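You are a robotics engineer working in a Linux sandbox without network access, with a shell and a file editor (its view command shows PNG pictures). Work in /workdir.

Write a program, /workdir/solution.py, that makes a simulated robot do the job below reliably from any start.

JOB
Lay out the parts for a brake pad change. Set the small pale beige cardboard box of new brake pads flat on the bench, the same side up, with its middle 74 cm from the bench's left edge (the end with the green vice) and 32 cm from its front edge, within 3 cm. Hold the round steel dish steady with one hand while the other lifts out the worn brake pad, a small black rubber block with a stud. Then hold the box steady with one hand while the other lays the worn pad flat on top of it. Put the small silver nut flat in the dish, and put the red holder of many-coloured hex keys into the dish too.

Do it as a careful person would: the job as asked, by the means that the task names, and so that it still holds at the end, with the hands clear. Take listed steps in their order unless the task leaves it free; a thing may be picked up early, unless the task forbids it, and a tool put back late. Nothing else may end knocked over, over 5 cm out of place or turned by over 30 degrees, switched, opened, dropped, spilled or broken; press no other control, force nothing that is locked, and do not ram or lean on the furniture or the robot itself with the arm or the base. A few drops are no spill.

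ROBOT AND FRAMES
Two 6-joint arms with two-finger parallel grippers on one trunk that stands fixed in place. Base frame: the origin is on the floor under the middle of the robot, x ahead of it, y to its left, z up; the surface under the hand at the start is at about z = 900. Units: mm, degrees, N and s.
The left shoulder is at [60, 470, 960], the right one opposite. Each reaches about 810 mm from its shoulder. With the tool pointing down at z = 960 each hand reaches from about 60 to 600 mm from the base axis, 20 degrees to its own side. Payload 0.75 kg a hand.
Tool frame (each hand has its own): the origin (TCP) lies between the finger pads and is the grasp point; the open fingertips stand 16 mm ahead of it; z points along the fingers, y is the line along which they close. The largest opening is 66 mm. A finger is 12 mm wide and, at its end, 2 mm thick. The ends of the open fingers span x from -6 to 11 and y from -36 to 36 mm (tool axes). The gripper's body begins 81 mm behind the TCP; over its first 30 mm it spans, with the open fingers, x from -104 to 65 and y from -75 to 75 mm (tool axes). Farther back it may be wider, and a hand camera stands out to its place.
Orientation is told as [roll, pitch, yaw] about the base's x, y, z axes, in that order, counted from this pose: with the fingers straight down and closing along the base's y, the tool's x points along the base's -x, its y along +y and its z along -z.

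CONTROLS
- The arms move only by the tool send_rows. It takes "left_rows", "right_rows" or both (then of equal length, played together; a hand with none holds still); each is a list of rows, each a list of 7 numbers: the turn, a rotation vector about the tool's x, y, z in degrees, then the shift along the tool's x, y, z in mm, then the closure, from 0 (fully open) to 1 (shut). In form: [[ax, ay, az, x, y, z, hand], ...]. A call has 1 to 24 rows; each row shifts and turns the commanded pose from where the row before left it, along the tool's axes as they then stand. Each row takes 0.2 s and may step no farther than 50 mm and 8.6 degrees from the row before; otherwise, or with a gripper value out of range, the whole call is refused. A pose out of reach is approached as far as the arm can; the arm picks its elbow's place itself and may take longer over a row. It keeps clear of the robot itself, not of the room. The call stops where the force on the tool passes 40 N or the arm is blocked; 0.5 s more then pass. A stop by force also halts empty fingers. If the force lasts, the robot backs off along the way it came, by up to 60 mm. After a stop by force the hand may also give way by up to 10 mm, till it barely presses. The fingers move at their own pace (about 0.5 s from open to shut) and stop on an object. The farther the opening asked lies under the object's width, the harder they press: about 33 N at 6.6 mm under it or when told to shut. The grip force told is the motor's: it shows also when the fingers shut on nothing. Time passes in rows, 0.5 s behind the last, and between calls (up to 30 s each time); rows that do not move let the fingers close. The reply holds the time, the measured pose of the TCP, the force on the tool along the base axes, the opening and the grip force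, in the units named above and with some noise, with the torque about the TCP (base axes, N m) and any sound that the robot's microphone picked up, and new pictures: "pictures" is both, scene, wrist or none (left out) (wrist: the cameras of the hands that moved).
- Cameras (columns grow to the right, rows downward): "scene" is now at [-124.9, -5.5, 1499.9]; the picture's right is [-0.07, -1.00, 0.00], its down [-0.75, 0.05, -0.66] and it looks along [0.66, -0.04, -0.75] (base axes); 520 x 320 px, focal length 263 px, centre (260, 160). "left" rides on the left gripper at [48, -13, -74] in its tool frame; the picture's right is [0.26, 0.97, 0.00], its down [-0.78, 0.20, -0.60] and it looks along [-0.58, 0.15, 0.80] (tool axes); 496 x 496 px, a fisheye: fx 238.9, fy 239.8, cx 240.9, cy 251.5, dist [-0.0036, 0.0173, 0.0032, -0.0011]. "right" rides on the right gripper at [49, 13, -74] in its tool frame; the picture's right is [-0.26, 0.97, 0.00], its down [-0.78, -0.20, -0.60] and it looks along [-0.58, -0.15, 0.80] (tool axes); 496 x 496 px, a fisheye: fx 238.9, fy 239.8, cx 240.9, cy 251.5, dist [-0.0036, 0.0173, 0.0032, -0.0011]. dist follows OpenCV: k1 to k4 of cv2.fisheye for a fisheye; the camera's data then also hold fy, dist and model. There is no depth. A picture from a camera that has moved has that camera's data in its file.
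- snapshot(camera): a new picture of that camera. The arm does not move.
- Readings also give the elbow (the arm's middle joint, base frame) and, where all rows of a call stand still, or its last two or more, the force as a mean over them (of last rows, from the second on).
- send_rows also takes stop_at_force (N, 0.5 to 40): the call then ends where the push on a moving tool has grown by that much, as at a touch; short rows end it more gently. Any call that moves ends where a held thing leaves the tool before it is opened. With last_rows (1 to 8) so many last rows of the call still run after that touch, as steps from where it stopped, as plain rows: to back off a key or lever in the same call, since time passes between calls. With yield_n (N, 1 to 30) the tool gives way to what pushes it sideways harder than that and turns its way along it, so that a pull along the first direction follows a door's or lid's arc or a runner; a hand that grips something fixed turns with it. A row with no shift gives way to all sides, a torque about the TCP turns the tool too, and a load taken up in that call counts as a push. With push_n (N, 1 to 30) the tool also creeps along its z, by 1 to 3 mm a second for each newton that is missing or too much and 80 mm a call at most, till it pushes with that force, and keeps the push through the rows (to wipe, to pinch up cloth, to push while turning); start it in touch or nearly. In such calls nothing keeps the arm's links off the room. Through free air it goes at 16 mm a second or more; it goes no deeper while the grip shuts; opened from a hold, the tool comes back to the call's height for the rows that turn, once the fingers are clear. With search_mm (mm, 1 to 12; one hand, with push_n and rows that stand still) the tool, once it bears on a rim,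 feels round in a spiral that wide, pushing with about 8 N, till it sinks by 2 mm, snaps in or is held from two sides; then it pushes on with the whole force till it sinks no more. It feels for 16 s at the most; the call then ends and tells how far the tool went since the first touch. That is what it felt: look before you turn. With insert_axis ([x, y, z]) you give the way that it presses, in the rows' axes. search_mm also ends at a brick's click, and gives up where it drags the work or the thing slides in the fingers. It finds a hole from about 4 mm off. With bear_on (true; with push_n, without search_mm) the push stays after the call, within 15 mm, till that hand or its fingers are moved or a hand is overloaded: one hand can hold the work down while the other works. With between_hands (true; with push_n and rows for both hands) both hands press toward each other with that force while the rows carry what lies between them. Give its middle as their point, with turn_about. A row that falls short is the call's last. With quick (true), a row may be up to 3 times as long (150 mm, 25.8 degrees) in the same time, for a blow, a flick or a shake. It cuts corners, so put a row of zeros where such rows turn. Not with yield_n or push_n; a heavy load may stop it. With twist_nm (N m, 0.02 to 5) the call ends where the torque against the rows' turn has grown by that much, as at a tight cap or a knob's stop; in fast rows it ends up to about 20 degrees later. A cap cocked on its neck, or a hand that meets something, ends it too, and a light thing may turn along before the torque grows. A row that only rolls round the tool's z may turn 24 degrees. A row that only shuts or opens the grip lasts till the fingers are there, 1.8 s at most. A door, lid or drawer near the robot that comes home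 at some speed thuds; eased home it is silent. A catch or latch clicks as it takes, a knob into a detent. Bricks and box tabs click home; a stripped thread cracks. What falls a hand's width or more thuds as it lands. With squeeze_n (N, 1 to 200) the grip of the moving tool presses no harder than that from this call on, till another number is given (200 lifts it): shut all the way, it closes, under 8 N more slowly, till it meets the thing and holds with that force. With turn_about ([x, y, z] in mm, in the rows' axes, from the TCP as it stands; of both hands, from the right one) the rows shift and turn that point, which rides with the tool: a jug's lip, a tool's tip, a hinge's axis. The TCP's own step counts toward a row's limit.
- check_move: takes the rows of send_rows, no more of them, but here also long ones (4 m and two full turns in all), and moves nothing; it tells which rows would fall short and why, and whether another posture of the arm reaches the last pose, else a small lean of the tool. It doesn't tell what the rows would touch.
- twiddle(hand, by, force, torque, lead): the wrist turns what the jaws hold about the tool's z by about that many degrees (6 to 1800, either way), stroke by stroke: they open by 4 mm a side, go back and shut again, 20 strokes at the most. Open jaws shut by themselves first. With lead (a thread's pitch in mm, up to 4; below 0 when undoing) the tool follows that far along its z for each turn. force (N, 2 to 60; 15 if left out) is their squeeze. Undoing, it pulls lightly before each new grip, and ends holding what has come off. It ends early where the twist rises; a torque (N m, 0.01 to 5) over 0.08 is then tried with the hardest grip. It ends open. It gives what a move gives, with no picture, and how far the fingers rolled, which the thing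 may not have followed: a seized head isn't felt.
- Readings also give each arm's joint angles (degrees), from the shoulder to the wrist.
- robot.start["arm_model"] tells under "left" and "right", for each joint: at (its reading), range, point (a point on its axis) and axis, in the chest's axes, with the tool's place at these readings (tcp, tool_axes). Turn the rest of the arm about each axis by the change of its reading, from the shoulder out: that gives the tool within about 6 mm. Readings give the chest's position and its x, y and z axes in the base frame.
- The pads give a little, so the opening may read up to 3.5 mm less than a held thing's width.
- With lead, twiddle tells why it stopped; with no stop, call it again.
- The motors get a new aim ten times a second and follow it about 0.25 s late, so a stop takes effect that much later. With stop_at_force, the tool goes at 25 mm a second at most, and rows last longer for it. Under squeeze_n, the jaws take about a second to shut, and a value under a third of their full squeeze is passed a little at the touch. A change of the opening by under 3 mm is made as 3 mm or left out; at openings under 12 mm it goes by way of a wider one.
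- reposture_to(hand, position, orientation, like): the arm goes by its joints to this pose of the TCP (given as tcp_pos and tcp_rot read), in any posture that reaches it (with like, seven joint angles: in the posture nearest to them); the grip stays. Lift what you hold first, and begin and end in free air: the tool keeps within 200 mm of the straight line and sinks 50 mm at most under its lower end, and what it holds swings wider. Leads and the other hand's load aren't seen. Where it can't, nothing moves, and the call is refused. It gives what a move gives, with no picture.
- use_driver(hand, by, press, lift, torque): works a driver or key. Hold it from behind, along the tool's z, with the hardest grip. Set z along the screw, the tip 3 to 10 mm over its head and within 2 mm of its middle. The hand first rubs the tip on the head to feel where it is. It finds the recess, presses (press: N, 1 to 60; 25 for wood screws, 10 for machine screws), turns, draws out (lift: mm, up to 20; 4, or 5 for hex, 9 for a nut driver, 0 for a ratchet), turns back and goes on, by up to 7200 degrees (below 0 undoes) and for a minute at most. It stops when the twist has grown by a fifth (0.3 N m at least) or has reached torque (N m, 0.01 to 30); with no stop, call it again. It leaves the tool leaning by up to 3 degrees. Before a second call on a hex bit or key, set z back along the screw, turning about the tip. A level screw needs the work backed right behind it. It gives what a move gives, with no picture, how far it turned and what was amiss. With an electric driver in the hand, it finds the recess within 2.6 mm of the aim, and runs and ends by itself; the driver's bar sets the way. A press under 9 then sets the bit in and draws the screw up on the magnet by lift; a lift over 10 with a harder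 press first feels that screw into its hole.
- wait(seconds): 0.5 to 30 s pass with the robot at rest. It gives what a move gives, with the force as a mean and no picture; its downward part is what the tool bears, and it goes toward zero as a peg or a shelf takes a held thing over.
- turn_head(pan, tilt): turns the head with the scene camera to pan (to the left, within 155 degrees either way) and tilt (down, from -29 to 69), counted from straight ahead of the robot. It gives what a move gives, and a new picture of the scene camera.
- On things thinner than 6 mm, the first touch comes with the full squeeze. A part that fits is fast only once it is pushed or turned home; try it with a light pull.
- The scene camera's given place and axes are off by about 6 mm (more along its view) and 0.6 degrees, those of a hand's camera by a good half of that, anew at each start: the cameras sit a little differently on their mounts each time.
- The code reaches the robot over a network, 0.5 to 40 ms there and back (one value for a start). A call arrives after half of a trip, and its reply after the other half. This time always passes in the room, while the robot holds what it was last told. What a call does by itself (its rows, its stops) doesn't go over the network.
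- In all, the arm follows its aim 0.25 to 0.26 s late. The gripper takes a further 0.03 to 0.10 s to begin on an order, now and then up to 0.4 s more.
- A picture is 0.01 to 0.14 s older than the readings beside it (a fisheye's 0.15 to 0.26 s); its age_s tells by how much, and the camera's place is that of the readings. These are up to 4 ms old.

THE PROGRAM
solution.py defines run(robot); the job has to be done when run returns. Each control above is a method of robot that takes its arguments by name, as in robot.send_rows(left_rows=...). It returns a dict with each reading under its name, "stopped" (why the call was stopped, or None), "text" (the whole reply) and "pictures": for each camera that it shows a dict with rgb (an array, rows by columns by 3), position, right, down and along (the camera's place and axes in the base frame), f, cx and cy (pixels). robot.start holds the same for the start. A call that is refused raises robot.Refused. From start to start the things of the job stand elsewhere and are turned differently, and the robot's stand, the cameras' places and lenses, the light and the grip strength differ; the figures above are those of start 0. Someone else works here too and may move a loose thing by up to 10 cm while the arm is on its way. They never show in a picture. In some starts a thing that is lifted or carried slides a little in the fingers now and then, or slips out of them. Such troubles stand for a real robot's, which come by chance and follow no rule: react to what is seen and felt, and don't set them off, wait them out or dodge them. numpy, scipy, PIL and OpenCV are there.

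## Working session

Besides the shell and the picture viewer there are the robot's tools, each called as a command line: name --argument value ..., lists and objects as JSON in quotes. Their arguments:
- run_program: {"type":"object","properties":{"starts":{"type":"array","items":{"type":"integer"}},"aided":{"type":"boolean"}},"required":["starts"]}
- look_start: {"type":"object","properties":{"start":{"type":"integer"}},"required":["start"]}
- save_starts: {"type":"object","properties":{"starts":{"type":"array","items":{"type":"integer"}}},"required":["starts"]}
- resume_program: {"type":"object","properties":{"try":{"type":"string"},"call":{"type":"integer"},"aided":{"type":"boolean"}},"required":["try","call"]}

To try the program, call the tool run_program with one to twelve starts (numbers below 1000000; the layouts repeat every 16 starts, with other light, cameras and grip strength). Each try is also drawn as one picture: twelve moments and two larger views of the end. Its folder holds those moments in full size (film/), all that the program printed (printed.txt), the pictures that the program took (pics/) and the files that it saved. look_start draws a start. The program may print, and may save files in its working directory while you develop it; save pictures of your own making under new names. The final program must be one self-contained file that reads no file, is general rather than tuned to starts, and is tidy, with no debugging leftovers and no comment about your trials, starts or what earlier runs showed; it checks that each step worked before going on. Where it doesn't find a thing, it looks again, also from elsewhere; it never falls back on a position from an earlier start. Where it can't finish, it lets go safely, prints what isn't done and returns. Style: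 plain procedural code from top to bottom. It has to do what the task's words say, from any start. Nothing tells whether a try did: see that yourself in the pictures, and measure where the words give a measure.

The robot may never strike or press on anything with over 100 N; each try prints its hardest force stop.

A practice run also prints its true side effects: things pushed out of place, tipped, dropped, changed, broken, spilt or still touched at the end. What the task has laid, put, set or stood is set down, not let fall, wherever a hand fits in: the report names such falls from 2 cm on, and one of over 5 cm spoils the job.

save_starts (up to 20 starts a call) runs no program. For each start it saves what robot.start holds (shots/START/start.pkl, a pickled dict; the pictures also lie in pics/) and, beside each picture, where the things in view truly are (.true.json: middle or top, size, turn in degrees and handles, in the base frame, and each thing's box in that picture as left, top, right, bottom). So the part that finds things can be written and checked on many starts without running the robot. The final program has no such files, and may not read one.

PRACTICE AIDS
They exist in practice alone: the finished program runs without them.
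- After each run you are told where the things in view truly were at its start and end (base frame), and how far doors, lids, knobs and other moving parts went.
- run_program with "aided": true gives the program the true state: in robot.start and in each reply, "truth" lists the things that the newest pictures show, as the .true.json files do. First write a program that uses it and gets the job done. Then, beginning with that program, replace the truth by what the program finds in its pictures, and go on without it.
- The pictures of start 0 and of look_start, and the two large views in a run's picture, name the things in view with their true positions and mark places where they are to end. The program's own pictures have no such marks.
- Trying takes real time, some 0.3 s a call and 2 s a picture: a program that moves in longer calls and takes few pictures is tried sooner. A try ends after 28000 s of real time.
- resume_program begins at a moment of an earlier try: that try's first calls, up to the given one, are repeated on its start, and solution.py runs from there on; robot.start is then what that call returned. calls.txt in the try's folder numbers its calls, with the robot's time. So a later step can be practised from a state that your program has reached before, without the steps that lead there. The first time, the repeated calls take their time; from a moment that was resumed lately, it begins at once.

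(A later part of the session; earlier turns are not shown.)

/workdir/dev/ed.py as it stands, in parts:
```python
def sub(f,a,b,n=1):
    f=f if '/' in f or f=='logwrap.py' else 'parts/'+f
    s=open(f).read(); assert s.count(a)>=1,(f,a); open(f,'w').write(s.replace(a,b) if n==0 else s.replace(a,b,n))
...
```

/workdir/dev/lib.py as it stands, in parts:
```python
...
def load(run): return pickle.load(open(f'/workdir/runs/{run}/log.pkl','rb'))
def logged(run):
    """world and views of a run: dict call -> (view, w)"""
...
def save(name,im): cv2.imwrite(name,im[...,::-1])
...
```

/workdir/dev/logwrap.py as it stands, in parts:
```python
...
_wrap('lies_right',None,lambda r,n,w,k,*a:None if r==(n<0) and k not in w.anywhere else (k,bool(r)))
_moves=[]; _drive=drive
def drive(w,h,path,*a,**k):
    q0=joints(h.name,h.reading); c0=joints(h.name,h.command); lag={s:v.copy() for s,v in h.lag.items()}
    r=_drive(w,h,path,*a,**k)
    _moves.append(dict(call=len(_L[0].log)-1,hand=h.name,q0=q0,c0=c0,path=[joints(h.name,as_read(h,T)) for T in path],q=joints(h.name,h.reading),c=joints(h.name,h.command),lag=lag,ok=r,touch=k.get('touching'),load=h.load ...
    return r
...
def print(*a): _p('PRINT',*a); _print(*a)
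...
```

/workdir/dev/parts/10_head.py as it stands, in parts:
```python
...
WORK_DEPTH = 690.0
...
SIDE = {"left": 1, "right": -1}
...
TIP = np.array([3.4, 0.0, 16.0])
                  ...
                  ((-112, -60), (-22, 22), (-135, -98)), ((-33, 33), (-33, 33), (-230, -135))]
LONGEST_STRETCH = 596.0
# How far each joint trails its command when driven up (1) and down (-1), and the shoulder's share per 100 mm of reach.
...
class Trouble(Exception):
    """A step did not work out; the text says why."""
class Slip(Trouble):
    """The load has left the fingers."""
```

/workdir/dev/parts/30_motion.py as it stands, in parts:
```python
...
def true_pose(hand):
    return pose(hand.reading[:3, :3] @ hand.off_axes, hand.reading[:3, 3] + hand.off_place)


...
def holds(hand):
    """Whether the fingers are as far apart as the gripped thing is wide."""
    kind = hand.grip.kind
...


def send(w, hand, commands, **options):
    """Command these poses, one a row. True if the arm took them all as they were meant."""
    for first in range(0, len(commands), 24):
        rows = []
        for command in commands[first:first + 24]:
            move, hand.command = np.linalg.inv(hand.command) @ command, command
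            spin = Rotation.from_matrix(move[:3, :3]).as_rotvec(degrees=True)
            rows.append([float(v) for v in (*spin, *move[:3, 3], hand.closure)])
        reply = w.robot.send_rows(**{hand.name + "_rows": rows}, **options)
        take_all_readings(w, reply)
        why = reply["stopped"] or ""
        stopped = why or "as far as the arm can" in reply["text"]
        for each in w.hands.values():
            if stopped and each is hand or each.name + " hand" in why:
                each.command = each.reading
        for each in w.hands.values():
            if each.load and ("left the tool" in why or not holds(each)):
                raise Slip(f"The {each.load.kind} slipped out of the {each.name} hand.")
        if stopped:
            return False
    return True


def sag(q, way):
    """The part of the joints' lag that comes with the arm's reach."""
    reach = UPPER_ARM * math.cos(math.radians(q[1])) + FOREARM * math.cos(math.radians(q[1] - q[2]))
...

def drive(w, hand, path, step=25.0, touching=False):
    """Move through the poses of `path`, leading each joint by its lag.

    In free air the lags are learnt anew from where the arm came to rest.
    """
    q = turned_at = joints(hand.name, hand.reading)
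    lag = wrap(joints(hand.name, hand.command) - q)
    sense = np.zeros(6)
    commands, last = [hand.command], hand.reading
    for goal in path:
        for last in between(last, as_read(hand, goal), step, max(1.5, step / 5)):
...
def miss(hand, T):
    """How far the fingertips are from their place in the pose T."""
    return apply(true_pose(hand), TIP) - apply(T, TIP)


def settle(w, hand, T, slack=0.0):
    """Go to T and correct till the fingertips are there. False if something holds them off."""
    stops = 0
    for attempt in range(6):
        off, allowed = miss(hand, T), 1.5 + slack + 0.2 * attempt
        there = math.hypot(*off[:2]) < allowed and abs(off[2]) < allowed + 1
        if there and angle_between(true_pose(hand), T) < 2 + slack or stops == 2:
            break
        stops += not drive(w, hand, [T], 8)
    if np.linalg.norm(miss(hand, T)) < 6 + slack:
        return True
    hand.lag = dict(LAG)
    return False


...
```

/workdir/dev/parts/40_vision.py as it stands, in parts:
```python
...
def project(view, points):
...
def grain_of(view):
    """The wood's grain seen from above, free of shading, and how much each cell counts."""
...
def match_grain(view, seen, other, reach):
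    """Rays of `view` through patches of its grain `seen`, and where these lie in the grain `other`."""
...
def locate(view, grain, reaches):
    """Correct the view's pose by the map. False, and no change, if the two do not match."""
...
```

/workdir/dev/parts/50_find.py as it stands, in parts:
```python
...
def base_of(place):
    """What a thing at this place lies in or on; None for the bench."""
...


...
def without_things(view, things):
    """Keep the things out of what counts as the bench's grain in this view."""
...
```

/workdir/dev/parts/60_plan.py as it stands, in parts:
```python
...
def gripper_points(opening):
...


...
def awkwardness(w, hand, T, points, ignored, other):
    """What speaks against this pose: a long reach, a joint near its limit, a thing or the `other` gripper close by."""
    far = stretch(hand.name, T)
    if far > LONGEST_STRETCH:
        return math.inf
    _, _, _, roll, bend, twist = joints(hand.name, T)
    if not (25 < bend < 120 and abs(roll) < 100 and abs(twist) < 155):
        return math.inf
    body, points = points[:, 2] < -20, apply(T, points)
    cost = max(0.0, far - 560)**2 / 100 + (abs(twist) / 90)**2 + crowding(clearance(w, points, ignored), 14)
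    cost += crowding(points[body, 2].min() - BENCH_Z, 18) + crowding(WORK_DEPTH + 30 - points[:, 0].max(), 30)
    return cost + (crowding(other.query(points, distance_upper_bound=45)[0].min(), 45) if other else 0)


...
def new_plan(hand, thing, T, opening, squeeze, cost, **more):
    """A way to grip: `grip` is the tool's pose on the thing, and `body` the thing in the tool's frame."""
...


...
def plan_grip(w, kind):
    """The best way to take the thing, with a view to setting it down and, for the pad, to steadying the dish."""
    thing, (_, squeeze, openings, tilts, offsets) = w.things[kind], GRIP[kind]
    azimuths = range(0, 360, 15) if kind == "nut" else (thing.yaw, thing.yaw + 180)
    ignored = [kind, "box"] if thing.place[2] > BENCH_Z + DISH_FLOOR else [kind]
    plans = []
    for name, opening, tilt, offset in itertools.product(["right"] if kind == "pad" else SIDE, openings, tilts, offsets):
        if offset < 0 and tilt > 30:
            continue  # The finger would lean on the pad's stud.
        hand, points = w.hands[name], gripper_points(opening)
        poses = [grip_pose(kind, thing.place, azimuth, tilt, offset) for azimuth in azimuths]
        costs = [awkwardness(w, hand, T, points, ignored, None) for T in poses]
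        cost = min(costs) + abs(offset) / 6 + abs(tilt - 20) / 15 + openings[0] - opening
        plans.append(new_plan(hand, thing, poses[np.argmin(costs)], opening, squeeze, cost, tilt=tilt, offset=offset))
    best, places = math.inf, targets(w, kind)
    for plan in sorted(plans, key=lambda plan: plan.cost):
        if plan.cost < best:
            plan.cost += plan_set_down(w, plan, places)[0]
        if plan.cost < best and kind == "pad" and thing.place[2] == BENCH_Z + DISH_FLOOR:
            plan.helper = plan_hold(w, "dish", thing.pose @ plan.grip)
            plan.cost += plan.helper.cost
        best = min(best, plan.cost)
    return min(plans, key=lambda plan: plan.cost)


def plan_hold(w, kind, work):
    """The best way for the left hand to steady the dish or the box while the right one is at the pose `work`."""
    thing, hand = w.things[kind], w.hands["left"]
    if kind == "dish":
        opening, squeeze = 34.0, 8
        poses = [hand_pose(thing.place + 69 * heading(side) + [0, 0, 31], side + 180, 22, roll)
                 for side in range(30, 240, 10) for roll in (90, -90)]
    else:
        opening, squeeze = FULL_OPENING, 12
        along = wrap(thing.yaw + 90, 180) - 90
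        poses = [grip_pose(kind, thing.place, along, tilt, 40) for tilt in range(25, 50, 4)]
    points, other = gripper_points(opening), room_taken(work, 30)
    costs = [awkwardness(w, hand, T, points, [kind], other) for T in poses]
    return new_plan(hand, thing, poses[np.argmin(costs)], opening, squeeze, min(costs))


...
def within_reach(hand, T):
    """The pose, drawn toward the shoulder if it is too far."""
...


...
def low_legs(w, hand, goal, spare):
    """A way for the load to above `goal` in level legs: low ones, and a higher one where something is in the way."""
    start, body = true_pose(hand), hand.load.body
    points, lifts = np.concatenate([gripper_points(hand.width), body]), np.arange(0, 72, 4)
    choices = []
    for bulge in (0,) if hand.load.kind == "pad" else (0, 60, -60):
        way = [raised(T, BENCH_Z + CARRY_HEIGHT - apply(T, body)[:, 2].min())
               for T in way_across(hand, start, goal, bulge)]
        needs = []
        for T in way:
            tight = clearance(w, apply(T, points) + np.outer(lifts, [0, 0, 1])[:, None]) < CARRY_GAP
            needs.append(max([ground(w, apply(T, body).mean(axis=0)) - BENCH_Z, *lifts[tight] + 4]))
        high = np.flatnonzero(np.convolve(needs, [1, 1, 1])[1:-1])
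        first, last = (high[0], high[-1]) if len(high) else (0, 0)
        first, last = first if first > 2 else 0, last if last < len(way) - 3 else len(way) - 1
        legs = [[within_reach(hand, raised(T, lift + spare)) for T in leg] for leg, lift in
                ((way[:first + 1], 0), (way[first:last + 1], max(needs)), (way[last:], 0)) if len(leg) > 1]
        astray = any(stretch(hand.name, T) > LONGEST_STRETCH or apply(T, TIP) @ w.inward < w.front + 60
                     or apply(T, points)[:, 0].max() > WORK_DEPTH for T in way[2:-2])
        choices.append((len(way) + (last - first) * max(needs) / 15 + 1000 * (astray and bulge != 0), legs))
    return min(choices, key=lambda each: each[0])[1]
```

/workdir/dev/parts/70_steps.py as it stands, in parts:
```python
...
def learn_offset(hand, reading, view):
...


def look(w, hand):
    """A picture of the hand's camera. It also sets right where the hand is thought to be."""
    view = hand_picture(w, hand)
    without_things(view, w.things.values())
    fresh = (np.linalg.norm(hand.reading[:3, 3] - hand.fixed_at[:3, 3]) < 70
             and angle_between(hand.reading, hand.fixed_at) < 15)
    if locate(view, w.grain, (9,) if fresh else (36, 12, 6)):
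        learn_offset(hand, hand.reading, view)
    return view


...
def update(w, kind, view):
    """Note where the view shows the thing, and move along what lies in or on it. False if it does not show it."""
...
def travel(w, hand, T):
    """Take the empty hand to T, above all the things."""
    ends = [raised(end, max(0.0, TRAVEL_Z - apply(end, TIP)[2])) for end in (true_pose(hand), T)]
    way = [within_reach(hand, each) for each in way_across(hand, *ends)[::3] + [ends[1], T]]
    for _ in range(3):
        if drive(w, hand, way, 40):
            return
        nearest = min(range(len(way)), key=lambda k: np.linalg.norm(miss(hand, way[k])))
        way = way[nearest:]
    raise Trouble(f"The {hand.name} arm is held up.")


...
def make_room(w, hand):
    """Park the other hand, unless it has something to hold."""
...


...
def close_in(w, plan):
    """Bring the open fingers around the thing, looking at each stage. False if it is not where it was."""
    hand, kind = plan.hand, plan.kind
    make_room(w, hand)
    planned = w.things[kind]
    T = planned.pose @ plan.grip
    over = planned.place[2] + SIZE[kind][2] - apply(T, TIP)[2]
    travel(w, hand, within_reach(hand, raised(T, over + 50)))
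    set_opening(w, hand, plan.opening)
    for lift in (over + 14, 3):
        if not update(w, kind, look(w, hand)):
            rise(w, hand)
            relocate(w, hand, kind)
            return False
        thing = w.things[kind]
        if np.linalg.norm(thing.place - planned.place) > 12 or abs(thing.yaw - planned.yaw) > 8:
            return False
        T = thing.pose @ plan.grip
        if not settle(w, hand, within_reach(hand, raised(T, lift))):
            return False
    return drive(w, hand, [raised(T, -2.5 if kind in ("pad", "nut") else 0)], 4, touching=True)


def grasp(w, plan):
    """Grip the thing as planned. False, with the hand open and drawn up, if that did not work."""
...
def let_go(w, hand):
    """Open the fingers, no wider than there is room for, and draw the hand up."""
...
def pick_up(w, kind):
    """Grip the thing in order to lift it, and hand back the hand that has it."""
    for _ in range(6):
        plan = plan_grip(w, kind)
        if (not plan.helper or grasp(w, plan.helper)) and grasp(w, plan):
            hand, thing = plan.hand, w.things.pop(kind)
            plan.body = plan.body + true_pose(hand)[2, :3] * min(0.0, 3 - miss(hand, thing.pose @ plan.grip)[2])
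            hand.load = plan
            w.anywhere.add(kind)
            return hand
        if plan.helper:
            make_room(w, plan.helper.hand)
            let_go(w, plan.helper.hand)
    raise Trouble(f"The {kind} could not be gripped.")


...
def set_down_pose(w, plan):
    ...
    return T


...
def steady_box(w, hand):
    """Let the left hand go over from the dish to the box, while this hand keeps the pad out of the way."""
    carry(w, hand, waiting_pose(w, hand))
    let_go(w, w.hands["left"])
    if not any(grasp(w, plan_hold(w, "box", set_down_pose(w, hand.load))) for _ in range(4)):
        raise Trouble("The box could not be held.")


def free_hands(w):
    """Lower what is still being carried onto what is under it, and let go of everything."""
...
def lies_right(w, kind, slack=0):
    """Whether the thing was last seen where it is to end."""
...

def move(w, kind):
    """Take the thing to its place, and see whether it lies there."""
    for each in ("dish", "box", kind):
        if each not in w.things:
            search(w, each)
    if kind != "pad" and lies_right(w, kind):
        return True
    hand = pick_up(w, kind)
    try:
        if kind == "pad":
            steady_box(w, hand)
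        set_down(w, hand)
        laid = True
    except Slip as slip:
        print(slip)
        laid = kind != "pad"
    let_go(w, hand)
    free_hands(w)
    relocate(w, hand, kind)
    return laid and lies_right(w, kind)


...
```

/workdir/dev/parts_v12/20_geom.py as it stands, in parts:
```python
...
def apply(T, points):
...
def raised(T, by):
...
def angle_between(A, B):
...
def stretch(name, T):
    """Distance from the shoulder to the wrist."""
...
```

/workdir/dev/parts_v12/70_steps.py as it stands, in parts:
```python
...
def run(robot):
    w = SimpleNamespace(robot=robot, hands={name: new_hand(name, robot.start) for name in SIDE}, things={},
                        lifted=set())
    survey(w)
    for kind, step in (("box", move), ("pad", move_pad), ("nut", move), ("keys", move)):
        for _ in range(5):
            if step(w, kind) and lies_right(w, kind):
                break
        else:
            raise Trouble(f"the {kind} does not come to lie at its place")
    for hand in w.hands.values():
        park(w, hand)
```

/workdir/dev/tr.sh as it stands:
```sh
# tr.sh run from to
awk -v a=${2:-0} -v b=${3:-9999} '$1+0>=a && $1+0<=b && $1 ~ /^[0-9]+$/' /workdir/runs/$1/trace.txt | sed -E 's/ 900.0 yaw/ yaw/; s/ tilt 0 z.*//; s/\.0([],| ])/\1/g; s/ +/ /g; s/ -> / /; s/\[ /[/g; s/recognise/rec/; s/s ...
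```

```bash
cd /workdir/dev; W=170 sh tr.sh 015_start7 48 132 | grep -v 'settle [01] calls' | head -70; cat j4.py
```

```text
 48 look left off [2.1 -1.9 3. ] [0.2 -1.8 -2.7] tip [556.8 59.2 963.2] 
 48 rec 0.97 box 556.8 61.1 yaw 100.2 | true [556, 65] yaw -80.0
 48 lies_right ('box', True) 
 48 close_in dish left cost 14.4 [421. 47. 931.] az -90 tilt 22 tw -0 offset open 34.0
 50 open left 34: 33.7 force 0.1 
 52 look left off [1.8 -1.3 2.4] [1.4 0.9 -2.5] tip [419.3 46.9 993.1] 
 52 rec 0.89 dish 420.8 -21.9 yaw -0 | true [420, -20] yaw -90.0
 55 look left NL off [1.8 -1.3 2.4] [1.4 0.9 -2.5] tip [420.8 47.8 957.6] 
 55 rec 0.92 dish 420.9 -21.7 yaw 0 | true [420, -20] yaw -90.0
 58 settle 3 calls miss [0.1 -0.3 -1.3] stretch 529 
 59 drive touch miss [0.8 0. 0. ] F [0.8, -2.8, 5.3] 
 60 open left 0: 4 force 7.1 
 60 close_in pad right cost 50.9 [421.2 -36.6 916.9] az 90 tilt 32 tw -270 offset 14 open 30
 62 open right 30: 30 force 0.1 
 64 look right NL off [3.2 0.3 -1.4] [2.8 -0.3 -4.4] tip [419.5 -36.2 975.4] 
 64 rec 0.79 pad 429.7 -13 914 yaw 90.7 | true [432, -18] yaw -88 tilt 2 z [914, 927] 
 64 close_in False 
 68 open left 34: 34 force 0.1 
 69 close_in dish left cost 14.8 [420.9 47.3 931. ] az -90 tilt 22 tw -0 offset open 34.0
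 72 look left off [1.6 -1. 1.8] [1.4 0.9 -2.6] tip [420.4 47.9 991.9] 
 72 rec 0.88 dish 423 -21.5 yaw 0 | true [422, -19] yaw -88.0
 75 look left NL off [1.6 -1. 1.8] [1.4 0.9 -2.6] tip [423.5 48.4 956.7] 
 75 rec 0.91 dish 422.5 -20.7 yaw 0 | true [422, -19] yaw -88.0
 77 drive touch miss [0.4 -0.5 -0.3] F [2.4, -2.7, 6] 
 78 open left 0: 4 force 7 
 78 close_in pad right cost 50.6 [431.4 -26. 917.1] az 91 tilt 35 tw -269 offset 14 open 22
 80 open right 22: 22.1 force 0.1 
 82 look right NL off [3.2 0.3 -1.4] [2.8 -0.3 -4.4] tip [432.5 -27.3 972.7] 
 82 rec 0.85 pad 436.4 -8.1 914 yaw 98.6 | true [438, -18] yaw -80 tilt 2 z [914, 927] 
 86 settle 4 calls miss [-0.2 0.8 -1.7] stretch 538 
 88 look right NL off [3.2 0.3 -1.4] [2.8 -0.3 -4.4] tip [438.2 -21.3 936. ] 
 88 rec 1.00 pad 436.2 -12.8 914 yaw 97.7 | true [439, -18] yaw -80 tilt 2 z [914, 927] 
 94 settle 6 calls miss [0.2 1.1 4.7] stretch 529 
 95 drive touch miss [0.6 1.3 10.1] F [-0.9, -3.4, 16.2] 
 96 open right 0: 10.9 force 33.1 
 96 carry [498.4 -116.3 921.1] az 50 tilt 35 tw 50
 96 low_legs [(11, 58)] 
 98 settle 2 calls miss [-0.3 -0.2 -2.1] stretch 540 
 99 carry width 10.9 tip [494.6 -117.9 960.8] 
 100 open left 34: 33.7 force 0.1 
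 101 close_in box left cost 0.6 [549.7 100.4 913.7] az -80 tilt 37 tw -80 offset open 66.0
 103 open left 66: 65.7 force 0 
 105 look left off [0.7 -2.3 2.8] [-0.4 -1.7 -2.8] tip [550.1 99.6 977.5] 
 105 rec 0.98 box 556 61.1 yaw 100.4 | true [556, 65] yaw -80.0
 108 look left off [2.1 -2. 3.2] [0.4 -2.4 -2.6] tip [548.8 101.2 944.1] 
 108 rec 0.99 box 556.8 60.8 yaw 99.8 | true [556, 65] yaw -80.0
 110 drive touch miss [0.1 -0.9 0.3] F [5.3, -2, 4.9] 
 111 open left 0: 49.2 force 9.5 
 111 set_down pad
 111 carry [552.4 33.9 941. ] az 60 tilt 47 tw 60
 111 low_legs [(4, 18), (12, 50)] 
 113 settle 2 calls miss [-0.4 0.7 -1.2] stretch 465 
 116 carry width 10.9 tip [552.1 33.2 958.1] 
 118 look right NL off [3.2 0.3 -1.4] [2.8 -0.3 -4.4] tip [552.2 33.5 958.1] 
 118 rec 0.82 box 568.8 61.8 yaw 97 | true [556, 64] yaw -80.0
 118 carry [565.3 29.3 941.7] az 65 tilt 51 tw 65
 118 low_legs [(3, 50)] 
 119 carry width 10.9 tip [566.5 29.3 959.3] 
 121 look right NL off [3.2 0.3 -1.4] [2.8 -0.3 -4.4] tip [566.7 29.4 959.4] 
 121 rec 0.59 no box 568.8 61.8 yaw 97 | true [556, 64] yaw -80.0
 121 find box [59. 59. 40.] box 569 64.4 yaw 98.4 | true [556, 64] yaw -80.0
 123 drive touch miss [1. 2.8 8.5] F [12.9, 9.1, 10.1] 
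 124 open right 22: 21.8 force 0 
 126 open left 66: 66 force 0 
 127 free_hands 2 
 127 relocate pad
 128 open right 66: 66 force 0 
 130 look right off [-2.1 2.8 -6.9] [1.2 1.3 -5.3] tip [561.5 36.3 998.2] 
 130 rec 0.66 no pad 572.6 47.6 932 yaw 64.9 | true [570, 45] yaw -113.0
 130 find pad [96. 54. 50.] pad 561.5 44.2 932 yaw 67.2 | true [570, 45] yaw -113.0
from lib import *
import sys
kind=sys.argv[1]; ims=[]; cache={}
for a in sys.argv[2:]:
    run,c=a.split(':'); V=cache.setdefault(run,None) or logged(run); cache[run]=V
    v,w,h=V[int(c)]; t=w.things.get(kind); n=recognise(w,t,v)
    im=draw(v,[t,n],3); p=np.int32(project(v,t.place)*3); x0=np.clip(p[0]-240,0,1488-480); y0=np.clip(p[1]-240,0,1488-480)
    im=im[y0:y0+480,x0:x0+480].copy()
    cv2.putText(im,a,(2,470),0,.5,(0,255,255)); ims.append(im)
while len(ims)%3: ims.append(0*ims[0])
save('/tmp/m.png',np.vstack([np.hstack(ims[i:i+3]) for i in range(0,len(ims),3)]))
```

```bash
cd /workdir/dev; for r in /workdir/runs/01[45]*; do echo $(basename $r) looks $(grep -c ' look ' $r/trace.txt) NL $(grep 'NOT LOCATED' $r/trace.txt | awk '{printf "%s%s ", $1, substr($4,1,1)}'); done
cat > k3.py <<'E'
from lib import *
import sys
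ims=[]; cache={}
for a in sys.argv[1:]:
    run,c=a.split(':'); V=cache.setdefault(run,None) or logged(run); cache[run]=V
    v,w,h=V[int(c)]; without_things(v,w.things.values())
    g=grain_of(v)
    s=''
    for reach in (36,12):
        rays,places=match_grain(v,g,w.grain,reach); s+=' r%d:%d'%(reach,len(rays))
    print(a,'known cells',(g[1]>0).sum(),s,'ok',locate(v,w.grain,(36,12,6)))
    im=np.clip(255*(v.rgb/255)**0.7,0,255).astype(np.uint8).copy()
    im[~(v.wood&(v.clear>0))]//=2
    if len(rays):
        for p in project(v,np.column_stack([places,np.full(len(places),900)])): cv2.circle(im,tuple(np.int32(p)),2,(0,255,0),-1)
    cv2.putText(im,a,(2,490),0,.5,(0,255,255)); ims.append(im)
while len(ims)%3: ims.append(0*ims[0])
save('/tmp/m.png',np.vstack([np.hstack(ims[i:i+3]) for i in range(0,len(ims),3)]))
E
python3 k3.py 015_start7:55 015_start7:64 015_start7:88 015_start7:118 015_start8:71 015_start8:122
```

```text
014_start1 looks 27 NL 41l 50l 59l 88r
014_start2 looks 21 NL 42l 65r 68r 110l 119l
015_start10 looks 32 NL 52l 124r 127r 171l
015_start11 looks 21 NL 43l 65r 68r
015_start3 looks 30 NL 42l 65r 68r 92l 125l 193l
015_start4 looks 25 NL 41l 67r
015_start6 looks 21 NL 42l 56l 67r 120l
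015_start7 looks 25 NL 41l 55l 64r 75l 82r 88r 118r 121r 138l 146l 154l
015_start8 looks 24 NL 43l 61l 71r 95r 122r 153r 168r
015_start9 looks 21 NL 43l 67r 118l
015_start7:55 known cells 17616  r36:15 r12:15 ok False
015_start7:64 known cells 9199  r36:16 r12:0 ok False
015_start7:88 known cells 2544  r36:0 r12:0 ok False
015_start7:118 known cells 15778  r36:19 r12:1 ok False
015_start8:71 known cells 9709  r36:10 r12:1 ok False
015_start8:122 known cells 12530  r36:13 r12:11 ok False
```

View /tmp/m.png

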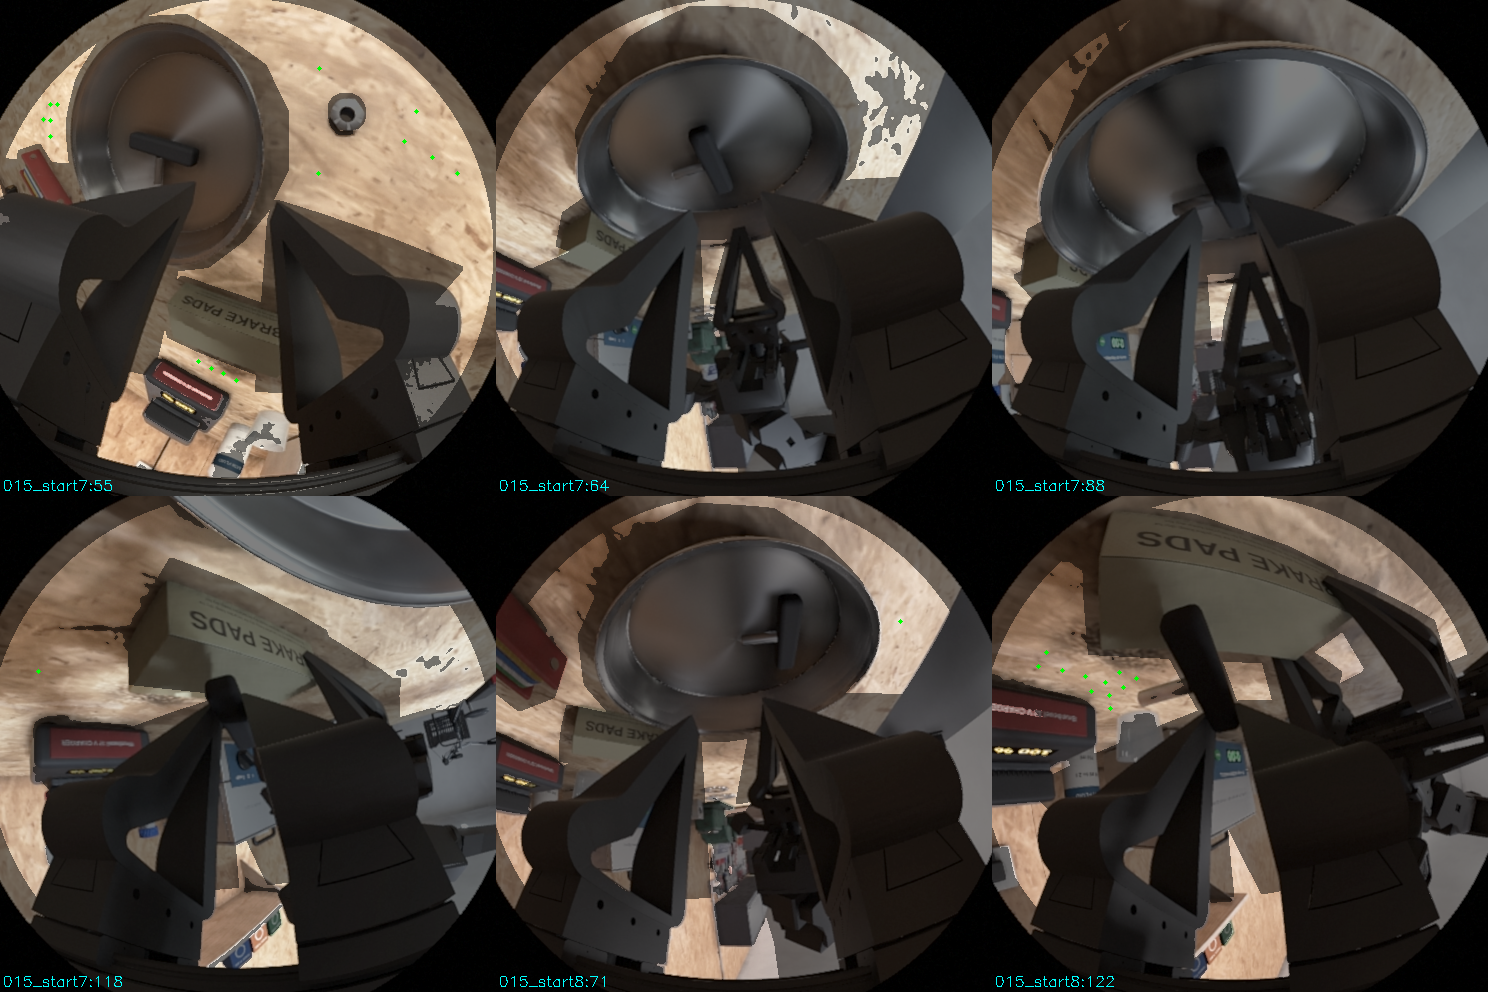

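```bash
cd /workdir/dev; rm -rf parts_v15; cp -r parts parts_v15; cat ed.py; cat > /tmp/e.py <<'E'
import sys; sys.path.insert(0,'/workdir/dev')
from ed import *
sub('10_head.py','LONGEST_STRETCH = 596.0','EASY_STRETCH, LONGEST_STRETCH = 560.0, 596.0')
sub('10_head.py','''    """The load has left the fingers."""
''','''    """The load has left the fingers."""

    def __init__(self, hand):
        super().__init__(f"The {hand.load.kind} slipped out of the {hand.name} hand.")
        self.hand = hand
''')
sub('30_motion.py','''            if each.load and ("left the tool" in why or not holds(each)):
                raise Slip(f"The {each.load.kind} slipped out of the {each.name} hand.")
''','''            if each.load and ("left the tool" in why and each.name + " hand" in why or not holds(each)):
                raise Slip(each)
''')
sub('30_motion.py','''def drive(w, hand, path, step=25.0, touching=False):
    """Move through the poses of `path`, leading each joint by its lag.
''','''def lead(w, hand, path, step, touching):
    """Command the poses of `path`, leading each joint by its lag.
''')
sub('30_motion.py','''def settle(w, hand, T, slack=0.0):
    """Go to T and correct till the fingertips are there. False if something holds them off."""
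    stops = 0
''','''def drive(w, hand, path, step, touching=False):
    """Move through the poses of `path`. False if the arm is held up.

    Near full stretch the joints' friction alone can stop the arm; it then goes on in longer steps.
    """
    for _ in range(4):
        if lead(w, hand, path, step, touching):
            return True
        nearest = np.argmin([np.linalg.norm(miss(hand, T)) for T in path])
        path, step = path[nearest:], min(2 * step, 40)
    return False


def settle(w, hand, T, slack=0.0):
    """Go to T and correct till the fingertips are there. False if something holds them off."""
''')
sub('30_motion.py','''        if there and angle_between(true_pose(hand), T) < 2 + slack or stops == 2:
            break
        stops += not drive(w, hand, [T], 8)
''','''        if there and angle_between(true_pose(hand), T) < 2 + slack or not drive(w, hand, [T], 8):
            break
''')
sub('60_plan.py','far - 560)','far - EASY_STRETCH)')
sub('60_plan.py','''    plans = []
    for name, opening, tilt, offset in itertools.product(["right"] if kind == "pad" else SIDE, openings, tilts, offsets):
        if offset < 0 and tilt > 30:
            continue  # The finger would lean on the pad's stud.
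        hand, points = w.hands[name], gripper_points(opening)
''','''    hands = [w.hands["right"]] if kind == "pad" else [hand for hand in w.hands.values() if not hand.grip]
    plans = []
    for hand, opening, tilt, offset in itertools.product(hands, openings, tilts, offsets):
        if offset < 0 and tilt > 30:
            continue  # The finger would lean on the pad's stud.
        points = gripper_points(opening)
''')
sub('60_plan.py','''    """The best way for the left hand to steady the dish or the box while the right one is at the pose `work`."""
''','''    """The best way for the left hand to steady the dish or the box while the right one is at the pose `work`.

    A hold that the hand already has is `kept` unless another is much better.
    """
''')
sub('60_plan.py','''    costs = [awkwardness(w, hand, T, points, [kind], other) for T in poses]
    return new_plan(hand, thing, poses[np.argmin(costs)], opening, squeeze, min(costs))
''','''    holds_on = [(true_pose(hand), 0, True)] if hand.grip else []
    plans = [new_plan(hand, thing, T, opening, squeeze, extra + awkwardness(w, hand, T, points, [kind], other), kept=kept)
             for T, extra, kept in holds_on + [(T, 20 * len(holds_on), False) for T in poses]]
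    return min(plans, key=lambda plan: plan.cost)
''')
sub('60_plan.py','''        astray = any(stretch(hand.name, T) > LONGEST_STRETCH or apply(T, TIP) @ w.inward < w.front + 60
                     or apply(T, points)[:, 0].max() > WORK_DEPTH for T in way[2:-2])
''','''        astray = any(stretch(hand.name, raised(T, max(needs))) > EASY_STRETCH or apply(T, TIP) @ w.inward < w.front + 60
                     or apply(T, points)[:, 0].max() > WORK_DEPTH for T in way[2:-2])
''')
sub('70_steps.py','''    if locate(view, w.grain, (9,) if fresh else (36, 12, 6)):
        learn_offset(hand, hand.reading, view)
    return view
''','''    view.located = locate(view, w.grain, (9,) if fresh else (36, 12, 6))
    if view.located:
        learn_offset(hand, hand.reading, view)
    return view


def wide_look(w, hand):
    """A look from where the hand is or, if too little of the bench shows there, from higher up."""
    view = look(w, hand)
    if not view.located:
        drive(w, hand, [within_reach(hand, raised(true_pose(hand), 60))], 20)
        view = look(w, hand)
    return view
''')
sub('70_steps.py','''    for _ in range(3):
        if drive(w, hand, way, 40):
            return
        nearest = min(range(len(way)), key=lambda k: np.linalg.norm(miss(hand, way[k])))
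        way = way[nearest:]
    raise Trouble(f"The {hand.name} arm is held up.")
''','''    if not drive(w, hand, way, 40):
        raise Trouble(f"The {hand.name} arm is held up.")
''')
sub('70_steps.py','''    for lift in (over + 14, 3):
        if not update(w, kind, look(w, hand)):
''','''    for looking, lift in ((wide_look, over + 14), (look, 3)):
        view = looking(w, hand)
        if base_of(planned.place) in w.things:
            update(w, base_of(planned.place), view)
        if not update(w, kind, view):
''')
sub('70_steps.py','''        if (not plan.helper or grasp(w, plan.helper)) and grasp(w, plan):
''','''        if plan.helper and not plan.helper.kept:
            make_room(w, plan.helper.hand)
            let_go(w, plan.helper.hand)
            if not grasp(w, plan.helper):
                continue
        if grasp(w, plan):
''')
sub('70_steps.py','''        if plan.helper:
            make_room(w, plan.helper.hand)
            let_go(w, plan.helper.hand)
    raise''','''    raise''')
sub('70_steps.py','''    if not any(grasp(w, plan_hold(w, "box", set_down_pose(w, hand.load))) for _ in range(4)):
        raise Trouble("The box could not be held.")
''','''    for _ in range(5):
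        if box_in_place(w) and grasp(w, plan_hold(w, "box", set_down_pose(w, hand.load))):
            return
    raise Trouble("The box could not be held.")
''')
sub('70_steps.py','''def move(w, kind):
''','''def box_in_place(w):
    """See to it that the box is in its place, also if it has been moved since it was set there."""
    return lies_right(w, "box", 6) or move(w, "box")


def move(w, kind):
''')
sub('70_steps.py','''        return True
    hand = pick_up(w, kind)
''','''        return True
    if kind == "pad" and not box_in_place(w):
        return False
    hand = pick_up(w, kind)
''')
sub('70_steps.py','''        print(slip)
        laid = kind != "pad"
    let_go(w, hand)
    free_hands(w)
''','''        if slip.hand is not hand:
            raise
        print(slip)
        laid = kind != "pad"
    let_go(w, hand)
    if kind == "pad":
        free_hands(w)
''')
E
python3 /tmp/e.py; cat smoke.py | head -40
```

```text
def sub(f,a,b,n=1):
    f=f if '/' in f or f=='logwrap.py' else 'parts/'+f
    s=open(f).read(); assert s.count(a)>=1,(f,a); open(f,'w').write(s.replace(a,b) if n==0 else s.replace(a,b,n))
def cut(f,a,b,new):
    f=f if '/' in f or f=='logwrap.py' else 'parts/'+f
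    s=open(f).read(); i=s.index(a); j=s.index(b,i+1) if b else len(s); open(f,'w').write(s[:i]+new+s[j:])
import pickle,os,runpy
os.chdir('/tmp')
L=pickle.load(open('/workdir/runs/011_start0/log.pkl','rb'))
class R:
    start=L[0][2]
    class Refused(Exception): pass
    n=0
    def __getattr__(s,name):
        def f(**k):
            R.n+=1
            assert L[R.n][0]==name,(R.n,L[R.n][0],name)
            return L[R.n][2]
        return f
runpy.run_path('/workdir/solution.py')['run'](R())
```

```bash
cd /workdir/dev; cat build.sh; sed -i 's/^_moves=\[\]; _drive=drive/_moves=[]; _drive=lead/; s/^def drive(w,h,path,\*a,\*\*k):/def lead(w,h,path,*a,**k):/; s/touch=k.get(.touching.)/touch=a[1]/' logwrap.py; sh build.sh; python3 smoke.py 2>&1 | tail -2; cat d1.py | head -30; (time python3 d1.py) 2>&1 | tail -24 | cut -c1-220
```

```text
cd /workdir/dev; if [ "$1" = final ]; then cat parts/*.py > ../solution.py; else cat parts/*.py logwrap.py > ../solution.py; fi; python3 -m py_compile ../solution.py && wc -l ../solution.py
1481 ../solution.py
CRASH AssertionError((37, 'wait', 'send_rows'))
from lib import *
import json,time,sys
NAME={'box':'brake pad box','dish':'steel parts dish','pad':'worn brake block','nut':'nut','keys':'hex key set'}
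def world(s):
    T={}
    for q in (s,s+16):
      for c in ('scene','left','right'):
        for t in json.load(open(f'../shots/{q}/pics/000_{c}.true.json'))['things']: T[t['name']]=t
    w=SimpleNamespace(hands={n:SimpleNamespace(name=n,grip=None,load=None,off_axes=np.eye(3),off_place=np.zeros(3)) for n in SIDE},things={},inward=np.array([1.,0,0]),front=250)
    d=T[NAME['dish']]['centre']
    for k in ('box','dish','nut','keys'): t=T[NAME[k]]; w.things[k]=new_thing(k,*t['centre'][:2],900.,0 if k in ROUND else t['yaw'])
    w.things['pad']=new_thing('pad',*d[:2],914.,-90); w.goal=np.array([555,60,900.])
    return w
def tip(h,T):
    z=T[:3,2]; return 'az%.0f t%.0f s%.0f'%(math.degrees(math.atan2(z[1],z[0])),math.degrees(math.acos(-z[2])),stretch(h.name,T))
def put(h,p,T): h.grip=p; h.reading=T; h.width=SIZE[p.kind][1] if p.kind!='dish' else 4
def legs(w,h,T):
    L=low_legs(w,h,T,0); h.reading=L[-1][-1]
    return ' '.join('%dx%d'%(len(l),round(apply(l[0],h.load.body)[:,2].min()-900)) for l in L)
def gap(A,oa,B,ob): return cKDTree(apply(A,gripper_points(oa))).query(apply(B,gripper_points(ob)))[0].min()
def do(w,k):
    out=[]; p=plan_grip(w,k); G=w.things[k].pose@p.grip; h=p.hand; L=w.hands['left']
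    out.append('| %s %s %.0f o%d/%d %s c%.0f'%(k,h.name[0],p.cost,p.offset,p.opening,tip(h,G),clearance(w,apply(G,gripper_points(p.opening)),[k])))
    if p.helper:
        H=w.things['dish'].pose@p.helper.grip; put(L,p.helper,H); out.append('hold %.0f %s tw%.0f gap %.0f'%(p.helper.cost,tip(L,H),joints('left',H)[5],gap(H,34,G,p.opening)))
    w.things.pop(k); put(h,p,G); h.load=p
    if k=='pad':
        W=waiting_pose(w,h); out.append('wait %s %s'%(apply(W,TIP)[:2].round(),legs(w,h,W))); L.grip=None
        q=plan_hold(w,'box',set_down_pose(w,p)); H=w.things['box'].pose@q.grip; put(L,q,H); out.append('hold %.0f %s'%(q.cost,tip(L,H)))
    c,T=plan_set_down(w,p,targets(w,k)); out.append('> %.0f %s [%s]'%(c,tip(h,T),legs(w,h,T)))
0 | box l 4 o0/66 az-90 t40 s369 c82 > 1 az-80 t40 s560 [9x18 10x26 4x18] | pad r 49 o14/30 az90 t32 s505 c3 hold 16 az-90 t22 s526 tw-38 gap 20 wait [ 496. -116.] 11x58 hold 1 az-80 t41 s533 > 14 az60 t44 s577 [15x50] g
1 | box l 4 o0/66 az-90 t40 s376 c100 > 1 az-80 t40 s560 [22x18] | pad r 49 o14/30 az90 t32 s505 c3 hold 16 az-90 t22 s526 tw-38 gap 20 wait [ 411. -151.] 11x58 hold 1 az-80 t41 s533 > 14 az60 t44 s577 [21x58] gap 43 | n
2 | box l 4 o0/66 az-90 t40 s405 c79 > 1 az-80 t40 s560 [17x18] | pad r 49 o14/30 az90 t32 s505 c3 hold 16 az-90 t22 s526 tw-38 gap 20 wait [ 442. -147.] 11x58 hold 1 az-80 t41 s533 > 14 az60 t44 s577 [19x58] gap 43 | nu
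3 | box l 4 o0/66 az-90 t40 s393 c100 > 1 az-80 t40 s560 [24x18] | pad r 49 o14/30 az90 t32 s505 c3 hold 16 az-90 t22 s526 tw-38 gap 20 wait [ 411. -151.] 11x58 hold 1 az-80 t41 s533 > 14 az60 t44 s577 [21x58] gap 43 | n
4 | box l 4 o0/66 az-90 t40 s458 c100 > 1 az-80 t40 s560 [16x18] | pad r 49 o14/30 az90 t32 s505 c3 hold 16 az-90 t22 s526 tw-38 gap 20 wait [ 446. -149.] 11x58 hold 1 az-80 t41 s533 > 14 az60 t44 s577 [19x58] gap 43 | n
5 | box l 4 o0/66 az-90 t40 s471 c82 > 1 az-80 t40 s560 [11x18] | pad r 49 o14/30 az90 t32 s505 c3 hold 16 az-90 t22 s526 tw-38 gap 20 wait [ 496. -116.] 11x58 hold 1 az-80 t41 s533 > 14 az60 t44 s577 [15x50] gap 43 | nu
6 | box l 4 o0/66 az-90 t40 s411 c57 > 1 az-80 t40 s560 [21x18] | pad r 49 o14/30 az90 t32 s505 c3 hold 16 az-90 t22 s526 tw-38 gap 20 wait [ 496. -116.] 11x58 hold 1 az-80 t41 s533 > 14 az60 t44 s577 [15x50] gap 43 | nu
7 | box l 4 o0/66 az-90 t40 s410 c85 > 1 az-80 t40 s560 [16x18] | pad r 49 o14/30 az90 t32 s505 c3 hold 16 az-90 t22 s526 tw-38 gap 20 wait [ 496. -116.] 11x58 hold 1 az-80 t41 s533 > 14 az60 t44 s577 [15x50] gap 43 | nu
8 | box l 4 o0/66 az-90 t40 s454 c100 > 1 az-80 t40 s560 [16x18] | pad r 57 o14/22 az90 t35 s441 c2 hold 13 az-70 t22 s572 tw-74 gap 24 wait [ 471. -235.] 11x58 hold 1 az-80 t41 s533 > 12 az60 t47 s568 [25x58] gap 50 | n
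9 | box l 4 o0/66 az-90 t40 s424 c28 > 1 az-80 t40 s560 [20x18] | pad r 49 o14/30 az90 t32 s505 c3 hold 16 az-90 t22 s526 tw-38 gap 20 wait [ 496. -116.] 11x58 hold 1 az-80 t41 s533 > 14 az60 t44 s577 [15x50] gap 43 | nu
10 | box l 4 o0/66 az-90 t40 s395 c22 > 1 az-80 t40 s560 [11x26 12x18] | pad r 49 o14/30 az90 t32 s505 c3 hold 16 az-90 t22 s526 tw-38 gap 20 wait [ 496. -116.] 11x58 hold 1 az-80 t41 s533 > 14 az60 t44 s577 [15x50] gap 
11 | box l 4 o0/66 az-90 t40 s458 c98 > 1 az-80 t40 s560 [16x18] | pad r 49 o14/30 az90 t32 s505 c3 hold 16 az-90 t22 s526 tw-38 gap 20 wait [ 411. -151.] 11x58 hold 1 az-80 t41 s533 > 14 az60 t44 s577 [21x58] gap 43 | n
12 | box l 4 o0/66 az-90 t40 s417 c25 > 1 az-80 t40 s560 [16x18] | pad r 49 o14/30 az90 t32 s505 c3 hold 16 az-90 t22 s526 tw-38 gap 20 wait [ 471. -135.] 11x58 hold 1 az-80 t41 s533 > 14 az60 t44 s577 [17x54] gap 43 | n
13 | box l 4 o0/66 az-90 t40 s408 c100 > 1 az-80 t40 s560 [18x18] | pad r 49 o14/30 az90 t32 s505 c3 hold 16 az-90 t22 s526 tw-38 gap 20 wait [ 411. -151.] 11x58 hold 1 az-80 t41 s533 > 14 az60 t44 s577 [21x58] gap 43 | 
14 | box l 4 o0/66 az-90 t40 s460 c37 > 1 az-80 t40 s560 [4x18 6x54 6x18] | pad r 48 o14/30 az90 t32 s538 c3 hold 16 az-90 t22 s495 tw-31 gap 20 wait [ 411. -101.] 11x58 hold 1 az-80 t37 s542 > 13 az65 t48 s570 [18x58] g
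15 | box l 4 o0/66 az-90 t40 s363 c100 > 1 az-80 t40 s560 [10x18 12x26] | pad r 49 o14/30 az90 t32 s505 c3 hold 16 az-90 t22 s526 tw-38 gap 20 wait [ 411. -151.] 11x58 hold 1 az-80 t41 s533 > 14 az60 t44 s577 [21x58] gap

real	2m55.114s
user	2m37.777s
sys	0m17.423s
```

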